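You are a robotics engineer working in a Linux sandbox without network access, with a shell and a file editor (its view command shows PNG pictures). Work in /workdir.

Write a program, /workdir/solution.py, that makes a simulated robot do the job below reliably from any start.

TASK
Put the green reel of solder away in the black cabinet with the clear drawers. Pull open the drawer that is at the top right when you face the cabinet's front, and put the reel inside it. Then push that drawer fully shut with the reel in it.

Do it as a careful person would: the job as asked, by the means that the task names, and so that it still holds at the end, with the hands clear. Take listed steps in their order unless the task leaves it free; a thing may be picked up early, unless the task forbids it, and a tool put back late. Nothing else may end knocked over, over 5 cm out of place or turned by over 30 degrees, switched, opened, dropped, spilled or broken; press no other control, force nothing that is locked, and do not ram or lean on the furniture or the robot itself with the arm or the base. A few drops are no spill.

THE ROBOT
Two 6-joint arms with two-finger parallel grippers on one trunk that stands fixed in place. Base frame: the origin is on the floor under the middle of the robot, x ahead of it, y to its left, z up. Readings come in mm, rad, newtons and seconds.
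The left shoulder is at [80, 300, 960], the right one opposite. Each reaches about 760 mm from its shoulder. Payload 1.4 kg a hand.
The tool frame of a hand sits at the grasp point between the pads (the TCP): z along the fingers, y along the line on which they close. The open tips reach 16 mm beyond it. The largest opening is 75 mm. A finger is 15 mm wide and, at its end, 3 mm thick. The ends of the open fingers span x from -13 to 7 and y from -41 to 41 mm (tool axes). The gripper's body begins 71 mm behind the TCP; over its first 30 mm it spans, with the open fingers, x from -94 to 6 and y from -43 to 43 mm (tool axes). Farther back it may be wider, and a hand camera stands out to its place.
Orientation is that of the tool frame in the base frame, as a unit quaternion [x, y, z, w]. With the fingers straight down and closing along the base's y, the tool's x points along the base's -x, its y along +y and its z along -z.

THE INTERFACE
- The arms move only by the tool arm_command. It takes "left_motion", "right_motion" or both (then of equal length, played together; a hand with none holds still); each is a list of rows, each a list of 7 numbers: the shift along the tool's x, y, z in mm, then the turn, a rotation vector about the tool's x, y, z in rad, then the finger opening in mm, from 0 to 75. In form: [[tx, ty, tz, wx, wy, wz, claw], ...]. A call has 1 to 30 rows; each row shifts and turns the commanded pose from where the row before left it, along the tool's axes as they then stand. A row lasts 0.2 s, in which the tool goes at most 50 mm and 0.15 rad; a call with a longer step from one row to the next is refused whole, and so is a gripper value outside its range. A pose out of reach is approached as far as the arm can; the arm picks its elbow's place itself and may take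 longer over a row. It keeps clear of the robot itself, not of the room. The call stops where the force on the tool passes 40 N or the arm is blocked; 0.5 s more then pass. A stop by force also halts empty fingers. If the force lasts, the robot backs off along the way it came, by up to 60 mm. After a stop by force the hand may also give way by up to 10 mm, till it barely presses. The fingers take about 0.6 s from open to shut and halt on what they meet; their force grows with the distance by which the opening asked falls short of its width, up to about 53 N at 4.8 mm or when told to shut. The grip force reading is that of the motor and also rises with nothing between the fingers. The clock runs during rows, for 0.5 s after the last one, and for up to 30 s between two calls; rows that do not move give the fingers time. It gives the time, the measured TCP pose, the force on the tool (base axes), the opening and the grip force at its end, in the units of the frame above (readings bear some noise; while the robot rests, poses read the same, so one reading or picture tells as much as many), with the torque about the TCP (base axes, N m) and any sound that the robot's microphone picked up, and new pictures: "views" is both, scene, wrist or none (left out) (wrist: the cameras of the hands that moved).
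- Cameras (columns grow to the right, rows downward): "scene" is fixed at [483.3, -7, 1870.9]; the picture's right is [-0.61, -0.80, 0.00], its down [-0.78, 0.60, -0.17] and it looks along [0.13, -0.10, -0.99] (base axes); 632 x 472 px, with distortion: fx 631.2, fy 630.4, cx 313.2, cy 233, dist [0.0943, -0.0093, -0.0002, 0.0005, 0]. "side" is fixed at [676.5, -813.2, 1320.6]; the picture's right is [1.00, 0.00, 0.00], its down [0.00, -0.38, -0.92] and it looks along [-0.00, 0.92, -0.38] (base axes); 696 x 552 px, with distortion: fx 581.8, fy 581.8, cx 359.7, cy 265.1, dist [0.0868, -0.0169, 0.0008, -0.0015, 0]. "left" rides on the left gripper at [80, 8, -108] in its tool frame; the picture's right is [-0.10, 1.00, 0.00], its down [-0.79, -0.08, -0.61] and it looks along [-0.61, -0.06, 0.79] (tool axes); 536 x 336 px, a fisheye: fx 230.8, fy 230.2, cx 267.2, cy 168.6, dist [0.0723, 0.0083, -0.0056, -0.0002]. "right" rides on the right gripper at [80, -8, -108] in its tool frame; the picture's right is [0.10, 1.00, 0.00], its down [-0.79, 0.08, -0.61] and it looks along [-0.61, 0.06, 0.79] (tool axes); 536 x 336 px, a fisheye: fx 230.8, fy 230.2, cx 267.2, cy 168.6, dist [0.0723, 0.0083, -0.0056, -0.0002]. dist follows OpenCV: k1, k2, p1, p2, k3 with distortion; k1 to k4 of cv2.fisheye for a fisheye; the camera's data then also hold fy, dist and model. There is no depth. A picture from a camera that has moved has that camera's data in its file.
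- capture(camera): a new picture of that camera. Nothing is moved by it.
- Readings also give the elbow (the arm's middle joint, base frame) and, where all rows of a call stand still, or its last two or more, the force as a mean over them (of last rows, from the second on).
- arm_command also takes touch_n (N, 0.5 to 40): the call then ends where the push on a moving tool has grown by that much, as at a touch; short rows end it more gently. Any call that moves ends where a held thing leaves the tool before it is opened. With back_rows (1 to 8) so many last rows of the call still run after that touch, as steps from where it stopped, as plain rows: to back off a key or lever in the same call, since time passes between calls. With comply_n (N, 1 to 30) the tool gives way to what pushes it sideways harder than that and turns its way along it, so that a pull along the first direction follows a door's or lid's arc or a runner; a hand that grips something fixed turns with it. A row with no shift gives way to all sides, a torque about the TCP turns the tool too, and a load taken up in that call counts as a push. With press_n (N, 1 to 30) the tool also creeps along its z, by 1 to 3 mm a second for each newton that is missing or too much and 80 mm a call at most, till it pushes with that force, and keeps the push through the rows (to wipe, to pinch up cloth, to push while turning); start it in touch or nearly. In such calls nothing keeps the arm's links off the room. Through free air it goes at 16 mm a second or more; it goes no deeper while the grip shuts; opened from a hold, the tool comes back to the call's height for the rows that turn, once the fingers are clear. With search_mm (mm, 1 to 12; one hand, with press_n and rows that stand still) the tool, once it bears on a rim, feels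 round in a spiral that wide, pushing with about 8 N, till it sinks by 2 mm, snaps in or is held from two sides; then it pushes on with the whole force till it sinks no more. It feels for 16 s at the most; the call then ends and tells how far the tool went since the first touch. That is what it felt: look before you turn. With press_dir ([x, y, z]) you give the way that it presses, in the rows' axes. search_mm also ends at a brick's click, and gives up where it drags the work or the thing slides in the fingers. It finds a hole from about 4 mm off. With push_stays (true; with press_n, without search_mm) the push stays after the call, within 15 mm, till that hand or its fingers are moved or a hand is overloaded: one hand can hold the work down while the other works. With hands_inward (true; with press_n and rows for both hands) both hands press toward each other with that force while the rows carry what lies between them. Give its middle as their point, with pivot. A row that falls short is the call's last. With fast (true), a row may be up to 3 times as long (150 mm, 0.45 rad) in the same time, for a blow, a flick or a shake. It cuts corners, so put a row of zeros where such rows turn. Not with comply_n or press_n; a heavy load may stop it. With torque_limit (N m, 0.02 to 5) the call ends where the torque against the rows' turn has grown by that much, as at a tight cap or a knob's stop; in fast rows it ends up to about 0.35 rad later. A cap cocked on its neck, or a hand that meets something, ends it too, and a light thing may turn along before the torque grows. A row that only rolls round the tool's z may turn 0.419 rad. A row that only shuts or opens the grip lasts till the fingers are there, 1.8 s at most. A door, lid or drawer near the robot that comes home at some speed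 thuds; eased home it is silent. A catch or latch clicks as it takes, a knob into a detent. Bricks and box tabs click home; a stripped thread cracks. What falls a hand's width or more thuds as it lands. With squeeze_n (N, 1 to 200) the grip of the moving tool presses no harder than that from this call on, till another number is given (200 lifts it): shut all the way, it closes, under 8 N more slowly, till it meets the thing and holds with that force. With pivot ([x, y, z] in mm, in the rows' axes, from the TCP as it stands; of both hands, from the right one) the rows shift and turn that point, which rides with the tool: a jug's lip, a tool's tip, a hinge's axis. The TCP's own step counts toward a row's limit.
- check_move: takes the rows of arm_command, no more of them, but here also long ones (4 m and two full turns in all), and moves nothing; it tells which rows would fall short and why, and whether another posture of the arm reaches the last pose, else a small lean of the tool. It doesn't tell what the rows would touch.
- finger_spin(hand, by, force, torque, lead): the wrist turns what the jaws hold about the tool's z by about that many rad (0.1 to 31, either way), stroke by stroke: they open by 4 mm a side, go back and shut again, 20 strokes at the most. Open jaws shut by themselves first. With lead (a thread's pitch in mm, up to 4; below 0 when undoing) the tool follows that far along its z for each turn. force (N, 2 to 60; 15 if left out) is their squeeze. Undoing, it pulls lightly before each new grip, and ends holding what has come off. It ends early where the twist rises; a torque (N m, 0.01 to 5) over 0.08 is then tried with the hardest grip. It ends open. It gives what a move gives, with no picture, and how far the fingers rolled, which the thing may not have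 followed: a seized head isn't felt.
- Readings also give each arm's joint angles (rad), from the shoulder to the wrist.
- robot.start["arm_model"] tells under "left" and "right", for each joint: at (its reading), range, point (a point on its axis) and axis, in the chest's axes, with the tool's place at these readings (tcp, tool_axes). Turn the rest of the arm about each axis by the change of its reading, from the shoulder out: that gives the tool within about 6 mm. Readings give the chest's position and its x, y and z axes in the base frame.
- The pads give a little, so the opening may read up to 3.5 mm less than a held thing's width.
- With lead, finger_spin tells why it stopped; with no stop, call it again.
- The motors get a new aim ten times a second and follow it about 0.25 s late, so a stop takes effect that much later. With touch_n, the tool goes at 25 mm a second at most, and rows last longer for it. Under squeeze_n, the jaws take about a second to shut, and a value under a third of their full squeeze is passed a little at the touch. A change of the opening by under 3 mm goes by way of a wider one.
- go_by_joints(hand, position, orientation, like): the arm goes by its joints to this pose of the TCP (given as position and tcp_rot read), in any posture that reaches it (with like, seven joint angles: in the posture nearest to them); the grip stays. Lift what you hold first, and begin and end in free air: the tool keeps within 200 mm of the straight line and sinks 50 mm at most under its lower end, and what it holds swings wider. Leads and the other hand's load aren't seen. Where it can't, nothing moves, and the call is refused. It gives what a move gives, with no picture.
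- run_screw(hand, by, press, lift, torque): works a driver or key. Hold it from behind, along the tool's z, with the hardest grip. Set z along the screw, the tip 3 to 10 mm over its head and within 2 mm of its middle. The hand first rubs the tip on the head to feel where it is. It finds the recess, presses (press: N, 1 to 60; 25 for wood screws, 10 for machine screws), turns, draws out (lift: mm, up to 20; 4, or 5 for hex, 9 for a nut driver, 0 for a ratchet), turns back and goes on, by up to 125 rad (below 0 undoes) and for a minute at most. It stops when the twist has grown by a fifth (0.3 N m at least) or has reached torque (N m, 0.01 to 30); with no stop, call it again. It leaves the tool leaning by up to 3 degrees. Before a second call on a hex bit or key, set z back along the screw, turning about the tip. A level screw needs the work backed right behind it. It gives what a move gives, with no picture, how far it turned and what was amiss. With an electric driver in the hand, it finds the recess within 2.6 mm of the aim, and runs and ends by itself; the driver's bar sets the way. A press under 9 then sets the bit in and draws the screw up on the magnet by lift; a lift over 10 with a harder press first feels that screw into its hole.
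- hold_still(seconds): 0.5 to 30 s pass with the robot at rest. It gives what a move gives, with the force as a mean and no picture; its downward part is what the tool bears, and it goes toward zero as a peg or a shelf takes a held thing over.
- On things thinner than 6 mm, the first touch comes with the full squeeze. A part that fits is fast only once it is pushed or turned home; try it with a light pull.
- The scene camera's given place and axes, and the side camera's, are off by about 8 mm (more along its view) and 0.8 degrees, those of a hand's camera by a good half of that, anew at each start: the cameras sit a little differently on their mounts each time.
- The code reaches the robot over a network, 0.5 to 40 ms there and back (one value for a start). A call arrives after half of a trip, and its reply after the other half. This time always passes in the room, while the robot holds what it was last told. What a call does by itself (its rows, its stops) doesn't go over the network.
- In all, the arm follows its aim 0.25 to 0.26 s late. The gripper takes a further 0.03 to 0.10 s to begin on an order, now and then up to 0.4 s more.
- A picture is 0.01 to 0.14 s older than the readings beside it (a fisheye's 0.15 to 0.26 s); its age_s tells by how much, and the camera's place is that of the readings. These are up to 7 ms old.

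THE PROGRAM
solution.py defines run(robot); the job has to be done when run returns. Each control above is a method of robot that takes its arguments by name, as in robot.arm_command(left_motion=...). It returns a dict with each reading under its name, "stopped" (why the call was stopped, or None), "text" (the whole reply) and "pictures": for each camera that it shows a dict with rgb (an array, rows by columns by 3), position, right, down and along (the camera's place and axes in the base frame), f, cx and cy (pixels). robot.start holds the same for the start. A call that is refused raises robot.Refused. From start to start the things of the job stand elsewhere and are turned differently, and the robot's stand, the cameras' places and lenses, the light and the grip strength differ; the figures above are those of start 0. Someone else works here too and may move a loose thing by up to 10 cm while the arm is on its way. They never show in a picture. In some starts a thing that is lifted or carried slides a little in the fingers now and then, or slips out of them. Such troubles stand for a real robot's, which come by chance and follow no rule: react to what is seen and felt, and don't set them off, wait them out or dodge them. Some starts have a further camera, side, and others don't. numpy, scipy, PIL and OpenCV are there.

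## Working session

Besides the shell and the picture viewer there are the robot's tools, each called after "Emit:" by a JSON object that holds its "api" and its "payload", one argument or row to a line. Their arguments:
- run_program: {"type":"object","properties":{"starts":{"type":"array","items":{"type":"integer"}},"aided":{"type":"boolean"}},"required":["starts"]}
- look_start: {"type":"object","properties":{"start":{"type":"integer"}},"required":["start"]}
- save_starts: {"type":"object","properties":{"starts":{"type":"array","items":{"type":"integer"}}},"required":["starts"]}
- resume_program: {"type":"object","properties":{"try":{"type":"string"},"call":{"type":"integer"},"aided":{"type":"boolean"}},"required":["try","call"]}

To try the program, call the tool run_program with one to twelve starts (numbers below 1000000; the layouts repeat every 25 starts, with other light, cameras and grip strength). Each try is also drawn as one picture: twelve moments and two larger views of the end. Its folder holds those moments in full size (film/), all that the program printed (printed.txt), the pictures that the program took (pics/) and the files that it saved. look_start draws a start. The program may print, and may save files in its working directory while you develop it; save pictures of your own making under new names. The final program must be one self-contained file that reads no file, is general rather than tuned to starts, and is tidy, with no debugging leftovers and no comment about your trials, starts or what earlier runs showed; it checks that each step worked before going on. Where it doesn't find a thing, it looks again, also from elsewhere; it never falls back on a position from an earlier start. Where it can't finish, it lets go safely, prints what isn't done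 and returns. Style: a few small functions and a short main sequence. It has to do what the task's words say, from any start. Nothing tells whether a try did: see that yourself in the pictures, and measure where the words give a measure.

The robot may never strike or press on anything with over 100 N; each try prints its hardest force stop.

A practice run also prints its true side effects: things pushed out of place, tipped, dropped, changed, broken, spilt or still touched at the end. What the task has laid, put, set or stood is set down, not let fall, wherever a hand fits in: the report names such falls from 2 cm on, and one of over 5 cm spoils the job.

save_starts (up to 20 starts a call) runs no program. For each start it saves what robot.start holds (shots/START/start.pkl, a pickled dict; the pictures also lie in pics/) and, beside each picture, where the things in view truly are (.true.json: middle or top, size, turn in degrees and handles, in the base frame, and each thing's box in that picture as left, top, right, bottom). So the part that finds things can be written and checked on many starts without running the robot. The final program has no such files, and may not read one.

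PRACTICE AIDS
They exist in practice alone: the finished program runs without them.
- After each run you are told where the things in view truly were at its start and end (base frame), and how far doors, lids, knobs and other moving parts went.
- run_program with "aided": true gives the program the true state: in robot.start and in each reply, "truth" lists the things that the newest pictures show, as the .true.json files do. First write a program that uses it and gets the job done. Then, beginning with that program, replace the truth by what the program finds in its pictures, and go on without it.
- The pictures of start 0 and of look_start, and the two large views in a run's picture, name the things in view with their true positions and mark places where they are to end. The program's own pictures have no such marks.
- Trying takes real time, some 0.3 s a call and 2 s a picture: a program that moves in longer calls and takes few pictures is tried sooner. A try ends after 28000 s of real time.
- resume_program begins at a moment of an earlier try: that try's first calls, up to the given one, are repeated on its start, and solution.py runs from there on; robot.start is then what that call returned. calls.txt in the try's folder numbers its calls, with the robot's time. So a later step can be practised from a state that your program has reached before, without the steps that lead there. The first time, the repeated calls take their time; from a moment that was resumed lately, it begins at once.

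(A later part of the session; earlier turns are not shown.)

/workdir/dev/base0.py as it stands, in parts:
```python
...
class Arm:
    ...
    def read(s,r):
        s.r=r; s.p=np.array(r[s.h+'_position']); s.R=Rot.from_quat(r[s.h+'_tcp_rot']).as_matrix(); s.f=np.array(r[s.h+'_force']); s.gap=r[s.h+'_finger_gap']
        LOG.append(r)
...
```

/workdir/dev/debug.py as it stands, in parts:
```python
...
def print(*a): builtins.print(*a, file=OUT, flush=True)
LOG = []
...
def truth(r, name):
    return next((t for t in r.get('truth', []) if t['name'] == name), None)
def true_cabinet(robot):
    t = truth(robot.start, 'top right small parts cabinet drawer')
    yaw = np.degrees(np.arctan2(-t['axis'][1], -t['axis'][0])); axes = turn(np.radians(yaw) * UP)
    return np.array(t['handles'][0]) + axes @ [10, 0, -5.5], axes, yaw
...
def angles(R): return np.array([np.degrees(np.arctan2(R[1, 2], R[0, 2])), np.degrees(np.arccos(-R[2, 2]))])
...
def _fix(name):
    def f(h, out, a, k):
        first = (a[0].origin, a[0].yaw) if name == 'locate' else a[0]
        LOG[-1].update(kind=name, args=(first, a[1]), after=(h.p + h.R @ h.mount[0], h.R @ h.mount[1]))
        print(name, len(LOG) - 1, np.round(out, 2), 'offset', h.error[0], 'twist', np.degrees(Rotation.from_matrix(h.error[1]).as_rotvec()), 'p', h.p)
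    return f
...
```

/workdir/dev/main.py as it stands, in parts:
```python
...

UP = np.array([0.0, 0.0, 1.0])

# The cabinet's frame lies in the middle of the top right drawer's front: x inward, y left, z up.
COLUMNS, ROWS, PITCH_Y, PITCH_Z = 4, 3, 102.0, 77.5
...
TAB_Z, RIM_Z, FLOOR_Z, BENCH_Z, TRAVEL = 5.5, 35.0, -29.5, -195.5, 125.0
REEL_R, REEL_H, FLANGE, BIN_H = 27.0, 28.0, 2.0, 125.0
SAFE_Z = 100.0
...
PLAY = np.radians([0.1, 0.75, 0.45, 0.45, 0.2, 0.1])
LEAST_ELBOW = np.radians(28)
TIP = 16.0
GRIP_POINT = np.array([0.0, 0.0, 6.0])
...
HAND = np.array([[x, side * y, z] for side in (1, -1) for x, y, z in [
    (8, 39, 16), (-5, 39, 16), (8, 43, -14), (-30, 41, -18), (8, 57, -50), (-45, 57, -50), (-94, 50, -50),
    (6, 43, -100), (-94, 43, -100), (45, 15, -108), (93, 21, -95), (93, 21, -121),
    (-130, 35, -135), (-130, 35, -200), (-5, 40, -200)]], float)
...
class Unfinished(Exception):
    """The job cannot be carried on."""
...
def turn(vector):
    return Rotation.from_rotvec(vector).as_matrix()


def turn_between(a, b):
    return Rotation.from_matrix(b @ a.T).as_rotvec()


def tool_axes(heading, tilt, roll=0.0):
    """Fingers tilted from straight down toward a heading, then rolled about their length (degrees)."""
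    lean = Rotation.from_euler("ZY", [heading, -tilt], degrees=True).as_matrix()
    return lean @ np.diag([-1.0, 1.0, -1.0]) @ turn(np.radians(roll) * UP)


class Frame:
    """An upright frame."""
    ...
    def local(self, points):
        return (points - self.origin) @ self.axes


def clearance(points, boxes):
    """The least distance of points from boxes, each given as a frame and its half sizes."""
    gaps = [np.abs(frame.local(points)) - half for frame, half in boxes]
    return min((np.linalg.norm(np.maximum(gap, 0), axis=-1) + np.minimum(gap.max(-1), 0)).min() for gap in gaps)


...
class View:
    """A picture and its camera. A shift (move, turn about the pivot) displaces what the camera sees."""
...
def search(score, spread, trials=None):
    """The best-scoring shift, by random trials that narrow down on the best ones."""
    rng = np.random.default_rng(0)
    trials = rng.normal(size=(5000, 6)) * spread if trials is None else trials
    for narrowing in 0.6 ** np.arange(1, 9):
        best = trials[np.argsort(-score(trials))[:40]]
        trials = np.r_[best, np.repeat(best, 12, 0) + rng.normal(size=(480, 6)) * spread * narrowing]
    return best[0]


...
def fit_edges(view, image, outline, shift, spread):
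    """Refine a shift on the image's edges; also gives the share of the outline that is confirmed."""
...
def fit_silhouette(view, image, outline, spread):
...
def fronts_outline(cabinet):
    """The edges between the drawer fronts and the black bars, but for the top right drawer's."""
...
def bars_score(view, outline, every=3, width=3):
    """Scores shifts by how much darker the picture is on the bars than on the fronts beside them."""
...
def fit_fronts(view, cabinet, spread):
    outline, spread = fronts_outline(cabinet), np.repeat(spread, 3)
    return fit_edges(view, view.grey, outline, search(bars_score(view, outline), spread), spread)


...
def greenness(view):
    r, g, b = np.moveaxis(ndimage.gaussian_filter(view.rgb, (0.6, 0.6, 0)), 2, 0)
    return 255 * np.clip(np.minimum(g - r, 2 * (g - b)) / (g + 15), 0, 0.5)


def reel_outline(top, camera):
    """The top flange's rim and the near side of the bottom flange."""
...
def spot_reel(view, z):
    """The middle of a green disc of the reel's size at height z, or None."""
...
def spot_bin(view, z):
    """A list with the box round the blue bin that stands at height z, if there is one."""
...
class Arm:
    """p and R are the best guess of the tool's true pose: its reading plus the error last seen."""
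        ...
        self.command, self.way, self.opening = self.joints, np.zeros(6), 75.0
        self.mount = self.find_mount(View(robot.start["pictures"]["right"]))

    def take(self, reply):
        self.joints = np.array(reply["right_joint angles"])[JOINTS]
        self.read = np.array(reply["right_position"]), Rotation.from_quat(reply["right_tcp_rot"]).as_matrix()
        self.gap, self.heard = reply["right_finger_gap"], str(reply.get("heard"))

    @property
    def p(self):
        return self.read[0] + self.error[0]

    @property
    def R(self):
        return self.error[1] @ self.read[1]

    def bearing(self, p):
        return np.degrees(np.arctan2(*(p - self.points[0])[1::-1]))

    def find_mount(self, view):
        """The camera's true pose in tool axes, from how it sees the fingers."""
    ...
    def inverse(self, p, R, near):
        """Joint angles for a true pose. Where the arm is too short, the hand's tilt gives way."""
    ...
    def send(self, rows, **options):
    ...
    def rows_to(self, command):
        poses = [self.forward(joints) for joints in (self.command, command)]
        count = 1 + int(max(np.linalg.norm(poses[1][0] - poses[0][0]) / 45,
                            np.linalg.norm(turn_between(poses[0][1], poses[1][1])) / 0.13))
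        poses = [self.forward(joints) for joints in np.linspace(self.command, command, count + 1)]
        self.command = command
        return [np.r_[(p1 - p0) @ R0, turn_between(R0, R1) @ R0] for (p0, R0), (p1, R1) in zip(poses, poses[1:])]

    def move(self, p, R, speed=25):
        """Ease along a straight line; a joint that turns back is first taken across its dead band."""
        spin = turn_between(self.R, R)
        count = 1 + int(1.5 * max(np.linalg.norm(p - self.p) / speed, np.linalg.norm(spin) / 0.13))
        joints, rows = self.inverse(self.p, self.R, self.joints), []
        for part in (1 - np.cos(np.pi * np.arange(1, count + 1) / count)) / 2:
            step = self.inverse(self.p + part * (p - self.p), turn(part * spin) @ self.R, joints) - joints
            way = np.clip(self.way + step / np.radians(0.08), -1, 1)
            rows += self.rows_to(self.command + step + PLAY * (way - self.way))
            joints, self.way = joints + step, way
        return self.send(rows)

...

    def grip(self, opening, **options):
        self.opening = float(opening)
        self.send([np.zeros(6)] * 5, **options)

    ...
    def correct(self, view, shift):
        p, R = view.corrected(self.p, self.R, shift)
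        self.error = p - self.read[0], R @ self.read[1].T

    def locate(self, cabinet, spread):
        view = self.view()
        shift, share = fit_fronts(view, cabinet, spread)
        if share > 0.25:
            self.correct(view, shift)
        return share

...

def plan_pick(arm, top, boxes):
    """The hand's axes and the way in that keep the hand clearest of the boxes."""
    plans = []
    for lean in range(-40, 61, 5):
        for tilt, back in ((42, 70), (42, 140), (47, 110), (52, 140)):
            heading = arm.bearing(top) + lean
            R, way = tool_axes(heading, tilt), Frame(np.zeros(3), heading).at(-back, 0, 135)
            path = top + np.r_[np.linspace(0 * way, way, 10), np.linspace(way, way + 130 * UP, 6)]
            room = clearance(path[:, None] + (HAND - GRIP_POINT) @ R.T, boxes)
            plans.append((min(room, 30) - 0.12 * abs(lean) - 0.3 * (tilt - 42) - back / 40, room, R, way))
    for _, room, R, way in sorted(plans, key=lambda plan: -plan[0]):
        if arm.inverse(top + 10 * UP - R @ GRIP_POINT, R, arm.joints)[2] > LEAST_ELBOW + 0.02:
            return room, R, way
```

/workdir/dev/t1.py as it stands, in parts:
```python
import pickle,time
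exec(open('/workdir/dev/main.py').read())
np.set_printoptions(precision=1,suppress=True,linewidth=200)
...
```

```bash
cd /workdir && cp dev/main.py dev/main_013.py && python3 - <<'EOF'
s=open('dev/main.py').read()
def rep(a,b):
    global s
    assert s.count(a)==1,a
    s=s.replace(a,b)
rep('''    rng = np.random.default_rng(0)
    trials = rng.normal(size=(5000, 6)) * spread if trials is None else trials''','''    trials = RANDOM.normal(size=(5000, 6)) * spread if trials is None else trials''')
rep('rng.normal(size=(480, 6))','RANDOM.normal(size=(480, 6))')
rep('UP = np.array([0.0, 0.0, 1.0])\n','UP = np.array([0.0, 0.0, 1.0])\nRANDOM = np.random.default_rng(0)\n')
rep('''    outline, spread = fronts_outline(cabinet), np.repeat(spread, 3)
    return fit_edges(view, view.grey, outline, search(bars_score(view, outline), spread), spread)
''','''    outline = fronts_outline(cabinet)
    score = bars_score(view, outline)
    fits = [fit_edges(view, view.grey, outline, search(score, spread), spread) for _ in range(4)]
    return max(fits, key=lambda fit: fit[1])
''')
a=s.index('    def move(self'); b=s.index('    def grip(self')
s=s[:a]+'''    def move(self, p, R):
        """Ease along a straight line; a joint that turns back is slowly taken across its dead band."""
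        spin = turn_between(self.R, R)
        t = np.linspace(0, 1, min(27, 5 + int(1.1 * np.sqrt(np.linalg.norm(np.r_[p - self.p, 200 * spin])))))
        parts, path = t ** 3 * (10 - 15 * t + 6 * t * t), [self.joints]
        for part in parts:
            path.append(self.inverse(self.p + part * (p - self.p), turn(part * spin) @ self.R, path[-1]))
        steps, rows = np.diff(path[1:], axis=0), []
        rates = steps / np.diff(parts)[:, None]
        for step, rate in zip(np.r_[np.zeros((3, 6)), steps], np.r_[rates[[0, 0, 0]], rates]):
            way = np.clip(self.way + np.clip(rate / np.radians(0.4), -0.4, 0.4), -1, 1)
            rows += self.rows_to(self.command + step + PLAY * (way - self.way))
            self.way = way
        return self.send(rows)

    def go(self, p, R, within=15):
        """Move and correct until the tool is that near; False if it was stopped or doesn't get there."""
        for _ in range(4):
            if not self.move(p, R):
                return False
            if np.linalg.norm(p - self.p) < within:
                return True
        return np.linalg.norm(p - self.p) < 2 * within

    def feel(self, way, R, most, step=6):
        """Creep along a direction until something holds the tool back; False if nothing does."""
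        start, gone, asked = self.p, 0, 0
        while gone < most and asked - gone < 8:
            if not self.move(start + (gone + step) * way, R):
                break
            gone, asked = (self.p - start) @ way, asked + step
        return gone < most

'''+s[b:]
a=s.index('    def locate(self'); b=s.index('def plan_pick')
s=s[:a]+'''    def locate(self, cabinet, doubt):
        """Correct the pose from the drawer fronts."""
        view = self.view()
        shift, share = fit_fronts(view, cabinet, np.repeat([doubt, doubt / 300], 3))
        self.share = share, shift
        return share > 0.18 and np.linalg.norm(shift[:3]) < 3 * doubt and self.correct(view, shift)

    def sight_reel(self, top, doubt):
        """Correct the pose from the reel; False if the reel is not where it was."""
        view = self.view()
        shift, share = fit_silhouette(view, greenness(view), reel_outline(top, view.p), np.repeat([doubt, 0.01], 3))
        self.share = share, shift
        return share > 0.5 and np.linalg.norm(shift[:2]) < 2.5 * doubt and self.correct(view, shift)


'''+s[b:]
rep('''        self.error = p - self.read[0], R @ self.read[1].T
''','''        self.error = p - self.read[0], R @ self.read[1].T
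        return True
''')
rep('''    def bearing(self, p):''','''    @property
    def holding(self):
        return self.opening == 0 and self.gap > 40

    def bearing(self, p):''')
s=s[:s.index('def plan_pick')]
open('dev/main.py','w').write(s)
d=open('dev/debug.py').read()
d=d.replace("print(name, len(LOG) - 1, np.round(out, 2), 'offset'","print(name, len(LOG) - 1, bool(out), round(h.share[0], 2), 'shift', h.share[1][:3], 'offset'")
open('dev/debug.py','w').write(d)
EOF
cat > dev/job.py <<'EOF'
# The steps

def find_cabinet(arm):
    arm.go(np.array([430, -300, 1020.]), tool_axes(0, 45))
    arm.go(np.array([470, 0, 1040.]), tool_axes(0, 50))
    arm.view()
    O, A, yaw = true_cabinet(arm.robot)
    cabinet = Frame(O, yaw)
    scene = View(arm.robot.start["pictures"]["scene"])
    scene.pivot = cabinet.origin
    shift, share = fit_fronts(scene, cabinet, np.array([18, 18, 18, 0.003, 0.003, 0.03]))
    print('SCENE', share, shift[:3], np.degrees(shift[3:]))
    return Frame(cabinet.origin + shift[:3], cabinet.yaw + np.degrees(shift[5]))


def facing(arm, cabinet):
    """Level fingers that close up and down, turned half way from the fronts' normal toward the arm."""
    lean = np.clip((arm.bearing(cabinet.origin) - cabinet.yaw) / 2, -30, 30)
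    return tool_axes(cabinet.yaw + lean, 90, -90 if lean < 15 else 90)


def line_up(arm, cabinet, spot, R, doubt):
    """Go to a spot before the cabinet and correct the pose there, or else from a little way off."""
    for aside in ([0, 0, 0], [-20, 0, 20], [-40, 20, 30]):
        if arm.go(cabinet.at(*np.add(spot, aside)), R, within=doubt) and arm.locate(cabinet, doubt):
            return
        doubt = 15
    raise Unfinished("the hand could not be lined up with the drawer")


def pull_drawer(arm, cabinet):
    R, out = facing(arm, cabinet), -cabinet.axes[:, 0]
    arm.opening = 44
    line_up(arm, cabinet, (-130, 0, 25), R, 15)
    line_up(arm, cabinet, (-55, 0, TAB_Z), R, 6)
    arm.go(cabinet.at(-TIP - 3, 0, TAB_Z), R, within=2.5)
    arm.grip(0, squeeze_n=200)
    start = arm.p
    if 1.5 < arm.gap < 8 and arm.move(start + (TRAVEL - 10) * out, R):
        arm.feel(out, R, 40)
    opened = 1.5 < arm.gap < 8 and abs((arm.p - start) @ out - TRAVEL) < 15
    print('PULLED', (arm.p - start) @ out)
    arm.grip(44)
    arm.go(cabinet.at(-TRAVEL - 65, 0, TAB_Z), R)
    arm.go(cabinet.at(-TRAVEL - 65, 0, SAFE_Z), R)
    return opened


def push_drawer(arm, cabinet):
    R = facing(arm, cabinet)
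    arm.opening = 44
    arm.go(cabinet.at(-TRAVEL - 65, 0, SAFE_Z), R)
    line_up(arm, cabinet, (-TRAVEL - 50, 0, TAB_Z), R, 12)
    arm.go(cabinet.at(-TRAVEL - 30, 0, TAB_Z), R, within=4)
    line_up(arm, cabinet, (-50, 0, TAB_Z), R, 6)
    arm.move(cabinet.at(-TIP - 12, 0, TAB_Z), R)
    shut = arm.feel(cabinet.axes[:, 0], R, 40) and cabinet.local(arm.p)[0] > -TIP - 10
    print('SHUT', cabinet.local(arm.p))
    arm.go(cabinet.at(-100, 0, TAB_Z), R)
    arm.go(cabinet.at(-130, 0, SAFE_Z), R)
    return shut


def reaching_in(arm, cabinet):
    """The hand reaches in over the drawer's front or its side, whichever faces the arm: the spot where
    the reel goes, a spot from which the fronts can be seen, and the hand's axes."""
    if arm.bearing(cabinet.origin) - cabinet.yaw < 40:
        return (-70, 0), (-100, 0, 75), tool_axes(cabinet.yaw + 3, 50)
    return (-62, 8), (-150, 8, 70), tool_axes(cabinet.yaw + 85, 50)


def aim_at_drawer(arm, cabinet):
    """The error of the arm's readings in the posture in which it reaches in."""
    _, lookout, R = reaching_in(arm, cabinet)
    line_up(arm, cabinet, (-165, lookout[1], SAFE_Z), R, 15)
    line_up(arm, cabinet, lookout, R, 6)
    arm.go(cabinet.at(*lookout[:2], SAFE_Z), R)
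    return arm.error


def plan_pick(arm, top, boxes):
    """The hand's axes, its way in and its way out that keep it clearest of the boxes."""
    def room(R, way):
        path = top + np.r_[np.linspace(0 * way, way, 10), np.linspace(way, way + 130 * UP, 6)]
        return clearance(path[:, None] + (HAND - GRIP_POINT) @ R.T, boxes)

    plans = []
    for lean in range(-40, 61, 5):
        for tilt, back in ((42, 70), (42, 140), (47, 110), (52, 140)):
            heading = arm.bearing(top) + lean
            R, way = tool_axes(heading, tilt), Frame(np.zeros(3), heading).at(-back, 0, 135)
            plans.append((min(room(R, way), 30) - 0.12 * abs(lean) - 0.3 * (tilt - 42) - back / 40, R, way))
    for _, R, way in sorted(plans, key=lambda plan: -plan[0]):
        if room(R, way) > 0 and arm.inverse(top + 10 * UP - R @ GRIP_POINT, R, arm.joints)[2] > LEAST_ELBOW + 0.02:
            outs = [way * [part, part, 1] for part in (0, 0.25, 0.5, 1)]
            print('PLAN', angles(R), way, [round(room(R, out)) for out in outs])
            return R, way, max(outs, key=lambda out: min(room(R, out), 20))
    raise Unfinished("the reel lies where the hand cannot get at it")


def pick_reel(arm, top, boxes):
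    R, way, out = plan_pick(arm, top, boxes)
    at = top - UP - R @ GRIP_POINT
    arm.go(at + way + 130 * UP, R)
    if all(arm.go(at + part * way, R, within) and arm.sight_reel(top, doubt)
           for part, within, doubt in ((1, 15, 12), (0.5, 5, 5), (0.18, 3, 5), (0, 2.5, 5))):
        arm.go(at, R, within=2.5)
        arm.grip(0, squeeze_n=25)
        arm.view()
    if not arm.holding:
        arm.grip(70)
        out = way
    for spot in (at + out, at + out + 130 * UP):
        arm.go(spot, R) or arm.go(spot, R)
    return arm.holding


def put_in(arm, cabinet):
    (x, y), _, R = reaching_in(arm, cabinet)
    behind = tool_axes(0, 56) @ GRIP_POINT
    over = cabinet.at(x, y, 0) - R @ GRIP_POINT
    for z, within in ((SAFE_Z, 8), (72, 3), (40, 30)):
        if not (arm.go(over + z * UP, R, within) and arm.holding):
            break
        arm.view()
    else:
        arm.feel(-UP, R, 40)
        print('PLACE', cabinet.local(arm.p + arm.R @ GRIP_POINT), 'true', true_local(arm.robot, 'solder reel'), angles(arm.R))
        arm.view()
        if cabinet.local(arm.p + arm.R @ GRIP_POINT)[2] < RIM_Z:
            arm.grip(59)
    arm.go(arm.p + (SAFE_Z - cabinet.local(arm.p)[2]) * UP, R)


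def stow_reel(arm, cabinet):
    error = aim_at_drawer(arm, cabinet)
    bench = cabinet.origin[2] + BENCH_Z
    for _ in range(6):
        arm.error, arm.opening = error, 70
        arm.go(np.array([430, -400, cabinet.origin[2] + SAFE_Z]), tool_axes(0, 50))
        scene = View(arm.robot.capture(camera="scene")["pictures"]["scene"])
        top = spot_reel(scene, cabinet.origin[2] + FLOOR_Z + REEL_H)
        if top is not None and abs(cabinet.local(top) - [-62, 0, 0])[:2].max() < 45:
            print('INSIDE', cabinet.local(top))
            return
        top = spot_reel(scene, bench + REEL_H)
        if top is None:
            raise Unfinished("the reel was not found")
        print('FOUND', cabinet.local(top), 'true', true_local(arm.robot, 'solder reel'))
        boxes = spot_bin(scene, bench) + [(Frame(cabinet.at(-72, 0, 0), cabinet.yaw), [73, 48, 35]),
                                          (Frame(cabinet.at(80, 153, -76), cabinet.yaw), [100, 207, 120])]
        if pick_reel(arm, top, boxes):
            arm.error = error
            put_in(arm, cabinet)
            if arm.holding:
                raise Unfinished("the reel does not go into the drawer")
    raise Unfinished("the reel could not be put in")


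def run(robot):
    arm = Arm(robot)
    try:
        cabinet = find_cabinet(arm)
        if not pull_drawer(arm, cabinet):
            raise Unfinished("the drawer did not open")
        error = arm.error
        stow_reel(arm, cabinet)
        arm.error = error
        if not push_drawer(arm, cabinet):
            raise Unfinished("the drawer did not shut")
    except Unfinished as reason:
        print(f"Not done: {reason}.")

EOF
cat >> dev/debug.py <<'EOF'
def true_local(robot, name):
    O, A, yaw = true_cabinet(robot); e = truth(robot.last, name)
    return e and ((np.array(e['centre']) - O) @ A, e['tilt'])
EOF
cat dev/t1.py; cat dev/main.py dev/job.py dev/debug.py > solution.py
```

```text
import pickle,time
exec(open('/workdir/dev/main.py').read())
np.set_printoptions(precision=1,suppress=True,linewidth=200)
class Fake:
    def __init__(s,k): s.start=pickle.load(open(f'/workdir/shots/{k}/start.pkl','rb'))
    def arm_command(s,right_motion):
        a=np.array(right_motion); print(len(a),np.linalg.norm(a[:,:3],axis=1).max(),np.linalg.norm(a[:,3:6],axis=1).max())
        p,R=h.forward(h.command); q=np.zeros(7); q[JOINTS]=h.command
        return {'stopped':None,'text':'','right_joint angles':q,'right_position':p,'right_tcp_rot':Rotation.from_matrix(R).as_quat(),'right_finger_gap':75}
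for k in (0,1,3):
    h=Arm(Fake(k)); print(h.mount[0])
for p,R in [([430,-300,1020.],tool_axes(0,45)),([657,-73,960.],tool_axes(9,90,-90)),([620,-73,1035.],tool_axes(3,45)),([705,-73,1035.],tool_axes(3,45)),([705,-73,955.],tool_axes(3,45)),([675,-63,955.],tool_axes(40,45))]:
    t=time.time(); h.move(np.array(p),R); print(h.p,np.degrees([np.arctan2(h.R[1,2],h.R[0,2]),np.arccos(-h.R[2,2])]),np.degrees(h.joints),round(time.time()-t,2))
```

```bash
cd /workdir && sed -i '/behind = tool_axes/d' dev/job.py && cat dev/main.py dev/job.py dev/debug.py > solution.py && python3 dev/t1.py
```

```text
[  78.2   -2.2 -103. ]
[  74.8   -8.3 -107.6]
[  84.    -5.3 -105.3]
22 13.73511136618186 0.07736709007266486
[ 429.2 -299.7 1022.5] [-0.2 45.8] [  0.2  -9.7 113.2  30.7  90.3   0.2] 0.08
29 23.97743567053297 0.1282391802387761
[660.1 -72.7 950.5] [ 9.2 89.4] [ 29.7  52.9  92.3 -54.6 110.5 -90.2] 0.13
30 7.104289771247663 0.12558114030785267
1 0.05643977661606034 0.0009818012158108451
[ 615.4  -75.1 1047.9] [ 3.2 50.3] [ 25.7  50.3  28.   53.7 107.1  15.3] 0.14
17 11.832666364395473 0.03879277278312677
[ 708.6  -72.8 1020.7] [ 2.5 66.6] [ 23.4  60.3  28.   26.5 109.1   8. ] 0.04
18 8.178037869316027 0.016546982485117653
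[702.3 -72.8 952.1] [ 3.3 58.1] [ 22.8  65.1  28.   30.3 106.5  10.7] 0.05
19 3.3932879799900424 0.07535229662908274
[673.6 -63.6 962. ] [39.9 53.7] [ 17.5  61.9  28.7  37.8  72.1 -14.1] 0.11
```

Emit:
{"api": "run_program", "payload": {
  "starts": [0,2,4,6,11,29],
  "aided": true
}}

```text
start 0: the program ran to its end; ended at 222 s after 80 calls; force stops 0; side effects: none; picture: runs/014_start0/film.png
truly, at the start (base frame, mm): top right small parts cabinet drawer middle [860.0, -73.0, 925.0], slid to 0.0 (shut 0.0, open 125.0); solder reel middle [689.0, -197.0, 754.0], turned 175.0 degrees; tester's TEST key middle [474.0, 357.0, 764.0], slid to -0.0 (shut 0.0, open 2.0); cell tester's contact clip middle [465.0, 383.0, 770.0], turned to -0.0 degrees (shut 0.0, open 100.0); cell tester middle [495.0, 380.0, 754.0], turned -96.0 degrees; pencil middle [270.0, 250.0, 744.0], turned -90.0 degrees; steel parts dish middle [520.0, 200.0, 761.0], turned -90.0 degrees; rechargeable cell middle [488.0, 475.0, 742.0], turned -66.0 degrees; rechargeable cell middle [529.0, 448.0, 742.0], turned -116.0 degrees; insulating tape middle [445.0, 90.0, 749.0], turned -90.0 degrees; small circuit board middle [450.0, 520.0, 744.0], turned -83.0 degrees; cross screwdriver middle [660.0, 330.0, 755.0], turned -6.0 degrees; cell charger's contact clip middle [600.0, 475.0, 770.0], turned to -0.0 degrees (shut 0.0, open 100.0); small circuit board middle [542.0, 518.0, 744.0], turned -89.0 degrees; parts bin middle [540.0, -50.0, 802.0], turned -90.0 degrees; pliers middle [658.0, 178.0, 748.0], turned -81.0 degrees
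truly, at the end (base frame, mm): top right small parts cabinet drawer middle [860.0, -73.0, 925.0], slid to -0.0 (shut 0.0, open 125.0); solder reel middle [826.0, -74.0, 920.0], turned 141.0 degrees; top right small parts cabinet drawer inside top [862.0, -73.0, 906.0], turned -90.0 degrees; tester's TEST key middle [474.0, 357.0, 764.0], slid to -0.0 (shut 0.0, open 2.0); cell tester's contact clip middle [465.0, 383.0, 770.0], turned to -0.0 degrees (shut 0.0, open 100.0); cell tester middle [495.0, 380.0, 754.0], turned -96.0 degrees; small screw middle [511.0, 222.0, 756.0], turned -24.0 degrees; pencil middle [270.0, 250.0, 744.0], turned -90.0 degrees; small screw middle [499.0, 179.0, 756.0], turned 70.0 degrees; steel parts dish middle [520.0, 200.0, 761.0], turned -90.0 degrees; small screw middle [531.0, 190.0, 756.0], turned 23.0 degrees; rechargeable cell middle [488.0, 475.0, 742.0], turned -66.0 degrees; rechargeable cell middle [529.0, 448.0, 742.0], turned -116.0 degrees; insulating tape middle [445.0, 90.0, 749.0], turned -90.0 degrees; top third small parts cabinet drawer middle [860.0, 29.0, 925.0], slid to 0.0 (shut 0.0, open 125.0); small circuit board middle [450.0, 520.0, 744.0], turned -83.0 degrees
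truly, parts that move: top right small parts cabinet drawer slides from 0 (shut) to 125 (open) mm: 0 at the start, 0 to 124.8 on the way, -0 at the end; tester's TEST key slides from 0 (shut) to 2 (open) mm: -0 at the start, -0 to -0 on the way, -0 at the end; cell tester's contact clip turns from 0 (shut) to 100 (open) degrees: -0 at the start, -0 to -0 on the way, -0 at the end; cell charger's contact clip turns from 0 (shut) to 100 (open) degrees: -0 at the start, -0 to -0 on the way, -0 at the end; middle right small parts cabinet drawer slides from 0 (shut) to 125 (open) mm: 0 at the start, 0 to 0 on the way, 0 at the end; top third small parts cabinet drawer slides from 0 (shut) to 125 (open) mm: 0 at the start, 0 to 0 on the way, 0 at the end; middle third small parts cabinet drawer slides from 0 (shut) to 125 (open) mm: 0 at the start, 0 to 0 on the way, 0 at the end; bottom right small parts cabinet drawer slides from 0 (shut) to 125 (open) mm: 0 at the start, 0 to 0 on the way, 0 at the end

start 2: the program ran to its end; ended at 138 s after 48 calls; force stops 0; side effects: solder reel is still touched; picture: runs/014_start2/film.png
truly, at the start (base frame, mm): top right small parts cabinet drawer middle [860.0, -73.0, 925.0], slid to 0.0 (shut 0.0, open 125.0); solder reel middle [681.0, -220.0, 754.0], turned -36.0 degrees; top right small parts cabinet drawer inside top [862.0, -73.0, 906.0], turned -90.0 degrees; tester's TEST key middle [474.0, 357.0, 764.0], slid to -0.0 (shut 0.0, open 2.0); cell tester's contact clip middle [465.0, 383.0, 770.0], turned to -0.0 degrees (shut 0.0, open 100.0); cell tester middle [495.0, 380.0, 754.0], turned -96.0 degrees; pencil middle [270.0, 250.0, 744.0], turned -90.0 degrees; steel parts dish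 middle [520.0, 200.0, 761.0], turned -90.0 degrees; rechargeable cell middle [488.0, 475.0, 742.0], turned -66.0 degrees; rechargeable cell middle [529.0, 448.0, 742.0], turned -116.0 degrees; insulating tape middle [445.0, 90.0, 749.0], turned -90.0 degrees; small circuit board middle [450.0, 520.0, 744.0], turned -83.0 degrees; cross screwdriver middle [660.0, 330.0, 755.0], turned -6.0 degrees; cell charger's contact clip middle [600.0, 475.0, 770.0], turned to -0.0 degrees (shut 0.0, open 100.0); small circuit board middle [542.0, 518.0, 744.0], turned -89.0 degrees; pliers middle [658.0, 178.0, 748.0], turned -81.0 degrees
truly, at the end (base frame, mm): top right small parts cabinet drawer middle [735.0, -73.0, 925.0], slid to 124.8 (shut 0.0, open 125.0); solder reel middle [716.0, -76.0, 1038.0], turned -40.0 degrees; top right small parts cabinet drawer inside top [737.0, -73.0, 906.0], turned -90.0 degrees; tester's TEST key middle [474.0, 357.0, 764.0], slid to -0.0 (shut 0.0, open 2.0); cell tester's contact clip middle [465.0, 383.0, 770.0], turned to -0.0 degrees (shut 0.0, open 100.0); cell tester middle [495.0, 380.0, 754.0], turned -96.0 degrees; pencil middle [270.0, 250.0, 744.0], turned -90.0 degrees; steel parts dish middle [520.0, 200.0, 761.0], turned -90.0 degrees; top third small parts cabinet drawer middle [860.0, 29.0, 925.0], slid to 0.0 (shut 0.0, open 125.0); rechargeable cell middle [488.0, 475.0, 742.0], turned -66.0 degrees; rechargeable cell middle [529.0, 448.0, 742.0], turned -116.0 degrees; middle right small parts cabinet drawer middle [860.0, -73.0, 848.0], slid to 0.0 (shut 0.0, open 125.0); insulating tape middle [445.0, 90.0, 749.0], turned -90.0 degrees; rubber foot middle [831.0, 10.0, 833.0], turned -90.0 degrees; small circuit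 board middle [450.0, 520.0, 744.0], turned -83.0 degrees; middle third small parts cabinet drawer middle [860.0, 29.0, 848.0], slid to 0.0 (shut 0.0, open 125.0)
truly, parts that move: top right small parts cabinet drawer slides from 0 (shut) to 125 (open) mm: 0 at the start, 0 to 124.8 on the way, 124.8 at the end; tester's TEST key slides from 0 (shut) to 2 (open) mm: -0 at the start, -0 to -0 on the way, -0 at the end; cell tester's contact clip turns from 0 (shut) to 100 (open) degrees: -0 at the start, -0 to -0 on the way, -0 at the end; cell charger's contact clip turns from 0 (shut) to 100 (open) degrees: -0 at the start, -0 to -0 on the way, -0 at the end; middle right small parts cabinet drawer slides from 0 (shut) to 125 (open) mm: 0 at the start, 0 to 0 on the way, 0 at the end; top third small parts cabinet drawer slides from 0 (shut) to 125 (open) mm: 0 at the start, 0 to 0 on the way, 0 at the end; middle third small parts cabinet drawer slides from 0 (shut) to 125 (open) mm: 0 at the start, 0 to 0 on the way, 0 at the end; bottom right small parts cabinet drawer slides from 0 (shut) to 125 (open) mm: 0 at the start, 0 to 0 on the way, 0 at the end

start 4: the program ran to its end; ended at 219 s after 79 calls; force stops 0; side effects: none; picture: runs/014_start4/film.png
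truly, at the start (base frame, mm): top right small parts cabinet drawer middle [769.0, -165.0, 925.0], slid to 0.0 (shut 0.0, open 125.0); solder reel middle [533.0, -115.0, 754.0], turned -33.0 degrees; top right small parts cabinet drawer inside top [770.0, -166.0, 906.0], turned -135.0 degrees; used adapter board middle [403.0, 304.0, 744.0], turned -135.0 degrees; insulating tape middle [590.0, 244.0, 749.0], turned -135.0 degrees; pencil middle [580.0, 481.0, 744.0], turned -135.0 degrees; parts bin middle [559.0, 78.0, 802.0], turned -135.0 degrees; box of wood screws middle [668.0, -251.0, 766.0], turned -51.0 degrees; steel parts dish middle [721.0, 269.0, 761.0], turned -135.0 degrees; used adapter board middle [608.0, 49.0, 748.0], turned -149.0 degrees; used adapter board middle [607.0, 1.0, 748.0], turned -127.0 degrees; middle right small parts cabinet drawer middle [769.0, -165.0, 848.0], slid to 0.0 (shut 0.0, open 125.0); bottom right small parts cabinet drawer middle [769.0, -165.0, 770.0], slid to 0.0 (shut 0.0, open 125.0); tester's TEST key middle [800.0, 412.0, 764.0], slid to -0.0 (shut 0.0, open 2.0); pliers middle [803.0, 156.0, 748.0], turned -126.0 degrees
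truly, at the end (base frame, mm): top right small parts cabinet drawer middle [769.0, -165.0, 925.0], slid to -0.0 (shut 0.0, open 125.0); solder reel middle [768.0, -150.0, 920.0], turned -7.0 degrees; top right small parts cabinet drawer inside top [770.0, -166.0, 906.0], turned -135.0 degrees; used adapter board middle [403.0, 304.0, 744.0], turned -135.0 degrees; insulating tape middle [590.0, 244.0, 749.0], turned -135.0 degrees; top third small parts cabinet drawer middle [841.0, -93.0, 925.0], slid to 0.0 (shut 0.0, open 125.0); parts bin middle [559.0, 78.0, 802.0], turned -135.0 degrees; middle right small parts cabinet drawer middle [769.0, -165.0, 848.0], slid to 0.0 (shut 0.0, open 125.0); rubber foot middle [807.0, -85.0, 833.0], turned -135.0 degrees; used adapter board middle [607.0, 1.0, 748.0], turned -127.0 degrees; rubber foot middle [833.0, -59.0, 833.0], turned -135.0 degrees; middle third small parts cabinet drawer middle [841.0, -93.0, 848.0], slid to 0.0 (shut 0.0, open 125.0); used adapter board middle [608.0, 49.0, 748.0], turned -149.0 degrees; pencil middle [580.0, 481.0, 744.0], turned -135.0 degrees; top second small parts cabinet drawer middle [913.0, -20.0, 925.0], slid to 0.0 (shut 0.0, open 125.0); used adapter board middle [735.0, 14.0, 744.0], turned -104.0 degrees
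truly, parts that move: top right small parts cabinet drawer slides from 0 (shut) to 125 (open) mm: 0 at the start, 0 to 124.8 on the way, -0 at the end; middle right small parts cabinet drawer slides from 0 (shut) to 125 (open) mm: 0 at the start, 0 to 0 on the way, 0 at the end; bottom right small parts cabinet drawer slides from 0 (shut) to 125 (open) mm: 0 at the start, 0 to 0 on the way, 0 at the end; tester's TEST key slides from 0 (shut) to 2 (open) mm: -0 at the start, -0 to -0 on the way, -0 at the end; top third small parts cabinet drawer slides from 0 (shut) to 125 (open) mm: 0 at the start, 0 to 0 on the way, 0 at the end; middle third small parts cabinet drawer slides from 0 (shut) to 125 (open) mm: 0 at the start, 0 to 0 on the way, 0 at the end; bottom third small parts cabinet drawer slides from 0 (shut) to 125 (open) mm: 0 at the start, 0 to 0 on the way, 0 at the end; top second small parts cabinet drawer slides from 0 (shut) to 125 (open) mm: 0 at the start, 0 to 0 on the way, 0 at the end

start 6: the program ran to its end; ended at 242 s after 89 calls; force stops 0; side effects: none; picture: runs/014_start6/film.png
truly, at the start (base frame, mm): top right small parts cabinet drawer middle [769.0, -165.0, 925.0], slid to 0.0 (shut 0.0, open 125.0); solder reel middle [540.0, -100.0, 754.0], turned 39.0 degrees; top right small parts cabinet drawer inside top [770.0, -166.0, 906.0], turned -135.0 degrees; used adapter board middle [403.0, 304.0, 744.0], turned -135.0 degrees; insulating tape middle [590.0, 244.0, 749.0], turned -135.0 degrees; pencil middle [580.0, 481.0, 744.0], turned -135.0 degrees; parts bin middle [559.0, 78.0, 802.0], turned -135.0 degrees; box of wood screws middle [668.0, -251.0, 766.0], turned -51.0 degrees; steel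 parts dish middle [721.0, 269.0, 761.0], turned -135.0 degrees; used adapter board middle [608.0, 49.0, 748.0], turned -149.0 degrees; used adapter board middle [607.0, 1.0, 748.0], turned -127.0 degrees; middle right small parts cabinet drawer middle [769.0, -165.0, 848.0], slid to 0.0 (shut 0.0, open 125.0); bottom right small parts cabinet drawer middle [769.0, -165.0, 770.0], slid to 0.0 (shut 0.0, open 125.0); tester's TEST key middle [800.0, 412.0, 764.0], slid to -0.0 (shut 0.0, open 2.0); pliers middle [803.0, 156.0, 748.0], turned -126.0 degrees
truly, at the end (base frame, mm): top right small parts cabinet drawer middle [769.0, -165.0, 925.0], slid to -0.0 (shut 0.0, open 125.0); solder reel middle [762.0, -153.0, 920.0], turned 49.0 degrees; top right small parts cabinet drawer inside top [770.0, -166.0, 906.0], turned -135.0 degrees; used adapter board middle [403.0, 304.0, 744.0], turned -135.0 degrees; top third small parts cabinet drawer middle [841.0, -93.0, 925.0], slid to 0.0 (shut 0.0, open 125.0); insulating tape middle [590.0, 244.0, 749.0], turned -135.0 degrees; middle right small parts cabinet drawer middle [769.0, -165.0, 848.0], slid to 0.0 (shut 0.0, open 125.0); rubber foot middle [807.0, -85.0, 833.0], turned -135.0 degrees; parts bin middle [559.0, 78.0, 802.0], turned -135.0 degrees; rubber foot middle [833.0, -59.0, 833.0], turned -135.0 degrees; middle third small parts cabinet drawer middle [841.0, -93.0, 848.0], slid to 0.0 (shut 0.0, open 125.0); used adapter board middle [607.0, 1.0, 748.0], turned -127.0 degrees; pencil middle [580.0, 481.0, 744.0], turned -135.0 degrees; top second small parts cabinet drawer middle [913.0, -20.0, 925.0], slid to 0.0 (shut 0.0, open 125.0); used adapter board middle [608.0, 49.0, 748.0], turned -149.0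 degrees; used adapter board middle [735.0, 14.0, 744.0], turned -104.0 degrees
truly, parts that move: top right small parts cabinet drawer slides from 0 (shut) to 125 (open) mm: 0 at the start, 0 to 124.8 on the way, -0 at the end; middle right small parts cabinet drawer slides from 0 (shut) to 125 (open) mm: 0 at the start, 0 to 0 on the way, 0 at the end; bottom right small parts cabinet drawer slides from 0 (shut) to 125 (open) mm: 0 at the start, 0 to 0 on the way, 0 at the end; tester's TEST key slides from 0 (shut) to 2 (open) mm: -0 at the start, -0 to -0 on the way, -0 at the end; top third small parts cabinet drawer slides from 0 (shut) to 125 (open) mm: 0 at the start, 0 to 0 on the way, 0 at the end; middle third small parts cabinet drawer slides from 0 (shut) to 125 (open) mm: 0 at the start, 0 to 0 on the way, 0 at the end; bottom third small parts cabinet drawer slides from 0 (shut) to 125 (open) mm: 0 at the start, 0 to 0 on the way, 0 at the end; top second small parts cabinet drawer slides from 0 (shut) to 125 (open) mm: 0 at the start, 0 to 0 on the way, 0 at the end

start 11: the program ran to its end; ended at 228 s after 79 calls; force stops 0; side effects: solder reel is still touched; picture: runs/014_start11/film.png
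truly, at the start (base frame, mm): top right small parts cabinet drawer middle [860.0, -173.0, 925.0], slid to 0.0 (shut 0.0, open 125.0); solder reel middle [660.0, -277.0, 754.0], turned -45.0 degrees; cell tester's contact clip middle [465.0, 283.0, 770.0], turned to -0.0 degrees (shut 0.0, open 100.0); tester's TEST key middle [474.0, 257.0, 764.0], slid to -0.0 (shut 0.0, open 2.0); cell tester middle [495.0, 280.0, 754.0], turned -96.0 degrees; rechargeable cell middle [488.0, 375.0, 742.0], turned -66.0 degrees; small circuit board middle [450.0, 420.0, 744.0], turned -83.0 degrees; rechargeable cell middle [529.0, 348.0, 742.0], turned -116.0 degrees; small circuit board middle [542.0, 418.0, 744.0], turned -89.0 degrees; parts bin middle [540.0, -150.0, 802.0], turned -90.0 degrees; pencil middle [270.0, 150.0, 744.0], turned -90.0 degrees; cell charger's contact clip middle [600.0, 375.0, 770.0], turned to -0.0 degrees (shut 0.0, open 100.0); steel parts dish middle [520.0, 100.0, 761.0], turned -90.0 degrees; used adapter board middle [270.0, -100.0, 744.0], turned -90.0 degrees; cell charger middle [641.0, 375.0, 757.0], turned -90.0 degrees; used adapter board middle [595.0, -135.0, 748.0], turned -104.0 degrees
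truly, at the end (base frame, mm): top right small parts cabinet drawer middle [735.0, -173.0, 925.0], slid to 124.8 (shut 0.0, open 125.0); solder reel middle [714.0, -177.0, 1021.0], turned -39.0 degrees; top right small parts cabinet drawer inside top [737.0, -173.0, 906.0], turned -90.0 degrees; cell tester's contact clip middle [465.0, 283.0, 770.0], turned to -0.0 degrees (shut 0.0, open 100.0); tester's TEST key middle [474.0, 257.0, 764.0], slid to -0.0 (shut 0.0, open 2.0); cell tester middle [495.0, 280.0, 754.0], turned -96.0 degrees; small circuit board middle [450.0, 420.0, 744.0], turned -83.0 degrees; rechargeable cell middle [529.0, 348.0, 742.0], turned -116.0 degrees; top third small parts cabinet drawer middle [860.0, -71.0, 925.0], slid to 0.0 (shut 0.0, open 125.0); small circuit board middle [542.0, 418.0, 744.0], turned -89.0 degrees; pencil middle [270.0, 150.0, 744.0], turned -90.0 degrees; middle right small parts cabinet drawer middle [860.0, -173.0, 848.0], slid to 0.0 (shut 0.0, open 125.0); cell charger's contact clip middle [600.0, 375.0, 770.0], turned to -0.0 degrees (shut 0.0, open 100.0); rubber foot middle [831.0, -90.0, 833.0], turned -90.0 degrees; middle third small parts cabinet drawer middle [860.0, -71.0, 848.0], slid to 0.0 (shut 0.0, open 125.0); rubber foot middle [831.0, -52.0, 833.0], turned -90.0 degrees
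truly, parts that move: top right small parts cabinet drawer slides from 0 (shut) to 125 (open) mm: 0 at the start, 0 to 124.8 on the way, 124.8 at the end; cell tester's contact clip turns from 0 (shut) to 100 (open) degrees: -0 at the start, -0 to -0 on the way, -0 at the end; tester's TEST key slides from 0 (shut) to 2 (open) mm: -0 at the start, -0 to -0 on the way, -0 at the end; cell charger's contact clip turns from 0 (shut) to 100 (open) degrees: -0 at the start, -0 to -0 on the way, -0 at the end; reflow plate's knob turns from 0 (shut) to 120 (open) degrees: 0 at the start, 0 to 0 on the way, 0 at the end; middle right small parts cabinet drawer slides from 0 (shut) to 125 (open) mm: 0 at the start, 0 to 0 on the way, 0 at the end; top third small parts cabinet drawer slides from 0 (shut) to 125 (open) mm: 0 at the start, 0 to 0 on the way, 0 at the end; middle third small parts cabinet drawer slides from 0 (shut) to 125 (open) mm: 0 at the start, 0 to 0 on the way, 0 at the end

start 29: the program ran to its end; ended at 242 s after 87 calls; force stops 0; side effects: none; picture: runs/014_start29/film.png
truly, at the start (base frame, mm): top right small parts cabinet drawer middle [769.0, -165.0, 925.0], slid to 0.0 (shut 0.0, open 125.0); solder reel middle [533.0, -115.0, 754.0], turned -33.0 degrees; top right small parts cabinet drawer inside top [770.0, -166.0, 906.0], turned -135.0 degrees; used adapter board middle [403.0, 304.0, 744.0], turned -135.0 degrees; insulating tape middle [590.0, 244.0, 749.0], turned -135.0 degrees; pencil middle [580.0, 481.0, 744.0], turned -135.0 degrees; parts bin middle [559.0, 78.0, 802.0], turned -135.0 degrees; box of wood screws middle [668.0, -251.0, 766.0], turned -51.0 degrees; steel parts dish middle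 [721.0, 269.0, 761.0], turned -135.0 degrees; used adapter board middle [608.0, 49.0, 748.0], turned -149.0 degrees; used adapter board middle [607.0, 1.0, 748.0], turned -127.0 degrees; middle right small parts cabinet drawer middle [769.0, -165.0, 848.0], slid to 0.0 (shut 0.0, open 125.0); bottom right small parts cabinet drawer middle [769.0, -165.0, 770.0], slid to 0.0 (shut 0.0, open 125.0); tester's TEST key middle [800.0, 412.0, 764.0], slid to -0.0 (shut 0.0, open 2.0); pliers middle [803.0, 156.0, 748.0], turned -126.0 degrees
truly, at the end (base frame, mm): top right small parts cabinet drawer middle [769.0, -165.0, 925.0], slid to -0.0 (shut 0.0, open 125.0); solder reel middle [770.0, -151.0, 920.0], turned -29.0 degrees; top right small parts cabinet drawer inside top [770.0, -166.0, 906.0], turned -135.0 degrees; used adapter board middle [403.0, 304.0, 744.0], turned -135.0 degrees; top third small parts cabinet drawer middle [841.0, -93.0, 925.0], slid to 0.0 (shut 0.0, open 125.0); insulating tape middle [590.0, 244.0, 749.0], turned -135.0 degrees; middle right small parts cabinet drawer middle [769.0, -165.0, 848.0], slid to 0.0 (shut 0.0, open 125.0); rubber foot middle [807.0, -85.0, 833.0], turned -135.0 degrees; rubber foot middle [833.0, -59.0, 833.0], turned -135.0 degrees; middle third small parts cabinet drawer middle [841.0, -93.0, 848.0], slid to 0.0 (shut 0.0, open 125.0); parts bin middle [559.0, 78.0, 802.0], turned -135.0 degrees; used adapter board middle [607.0, 1.0, 748.0], turned -127.0 degrees; top second small parts cabinet drawer middle [913.0, -20.0, 925.0], slid to 0.0 (shut 0.0, open 125.0); pencil middle [580.0, 481.0, 744.0], turned -135.0 degrees; used adapter board middle [608.0, 49.0, 748.0], turned -149.0 degrees; rubber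 foot middle [850.0, -129.0, 833.0], turned -135.0 degrees
truly, parts that move: top right small parts cabinet drawer slides from 0 (shut) to 125 (open) mm: 0 at the start, 0 to 124.8 on the way, -0 at the end; middle right small parts cabinet drawer slides from 0 (shut) to 125 (open) mm: 0 at the start, 0 to 0 on the way, 0 at the end; bottom right small parts cabinet drawer slides from 0 (shut) to 125 (open) mm: 0 at the start, 0 to 0 on the way, 0 at the end; tester's TEST key slides from 0 (shut) to 2 (open) mm: -0 at the start, -0 to -0 on the way, -0 at the end; top third small parts cabinet drawer slides from 0 (shut) to 125 (open) mm: 0 at the start, 0 to 0 on the way, 0 at the end; middle third small parts cabinet drawer slides from 0 (shut) to 125 (open) mm: 0 at the start, 0 to 0 on the way, 0 at the end; bottom third small parts cabinet drawer slides from 0 (shut) to 125 (open) mm: 0 at the start, 0 to 0 on the way, 0 at the end; top second small parts cabinet drawer slides from 0 (shut) to 125 (open) mm: 0 at the start, 0 to 0 on the way, 0 at the end
```

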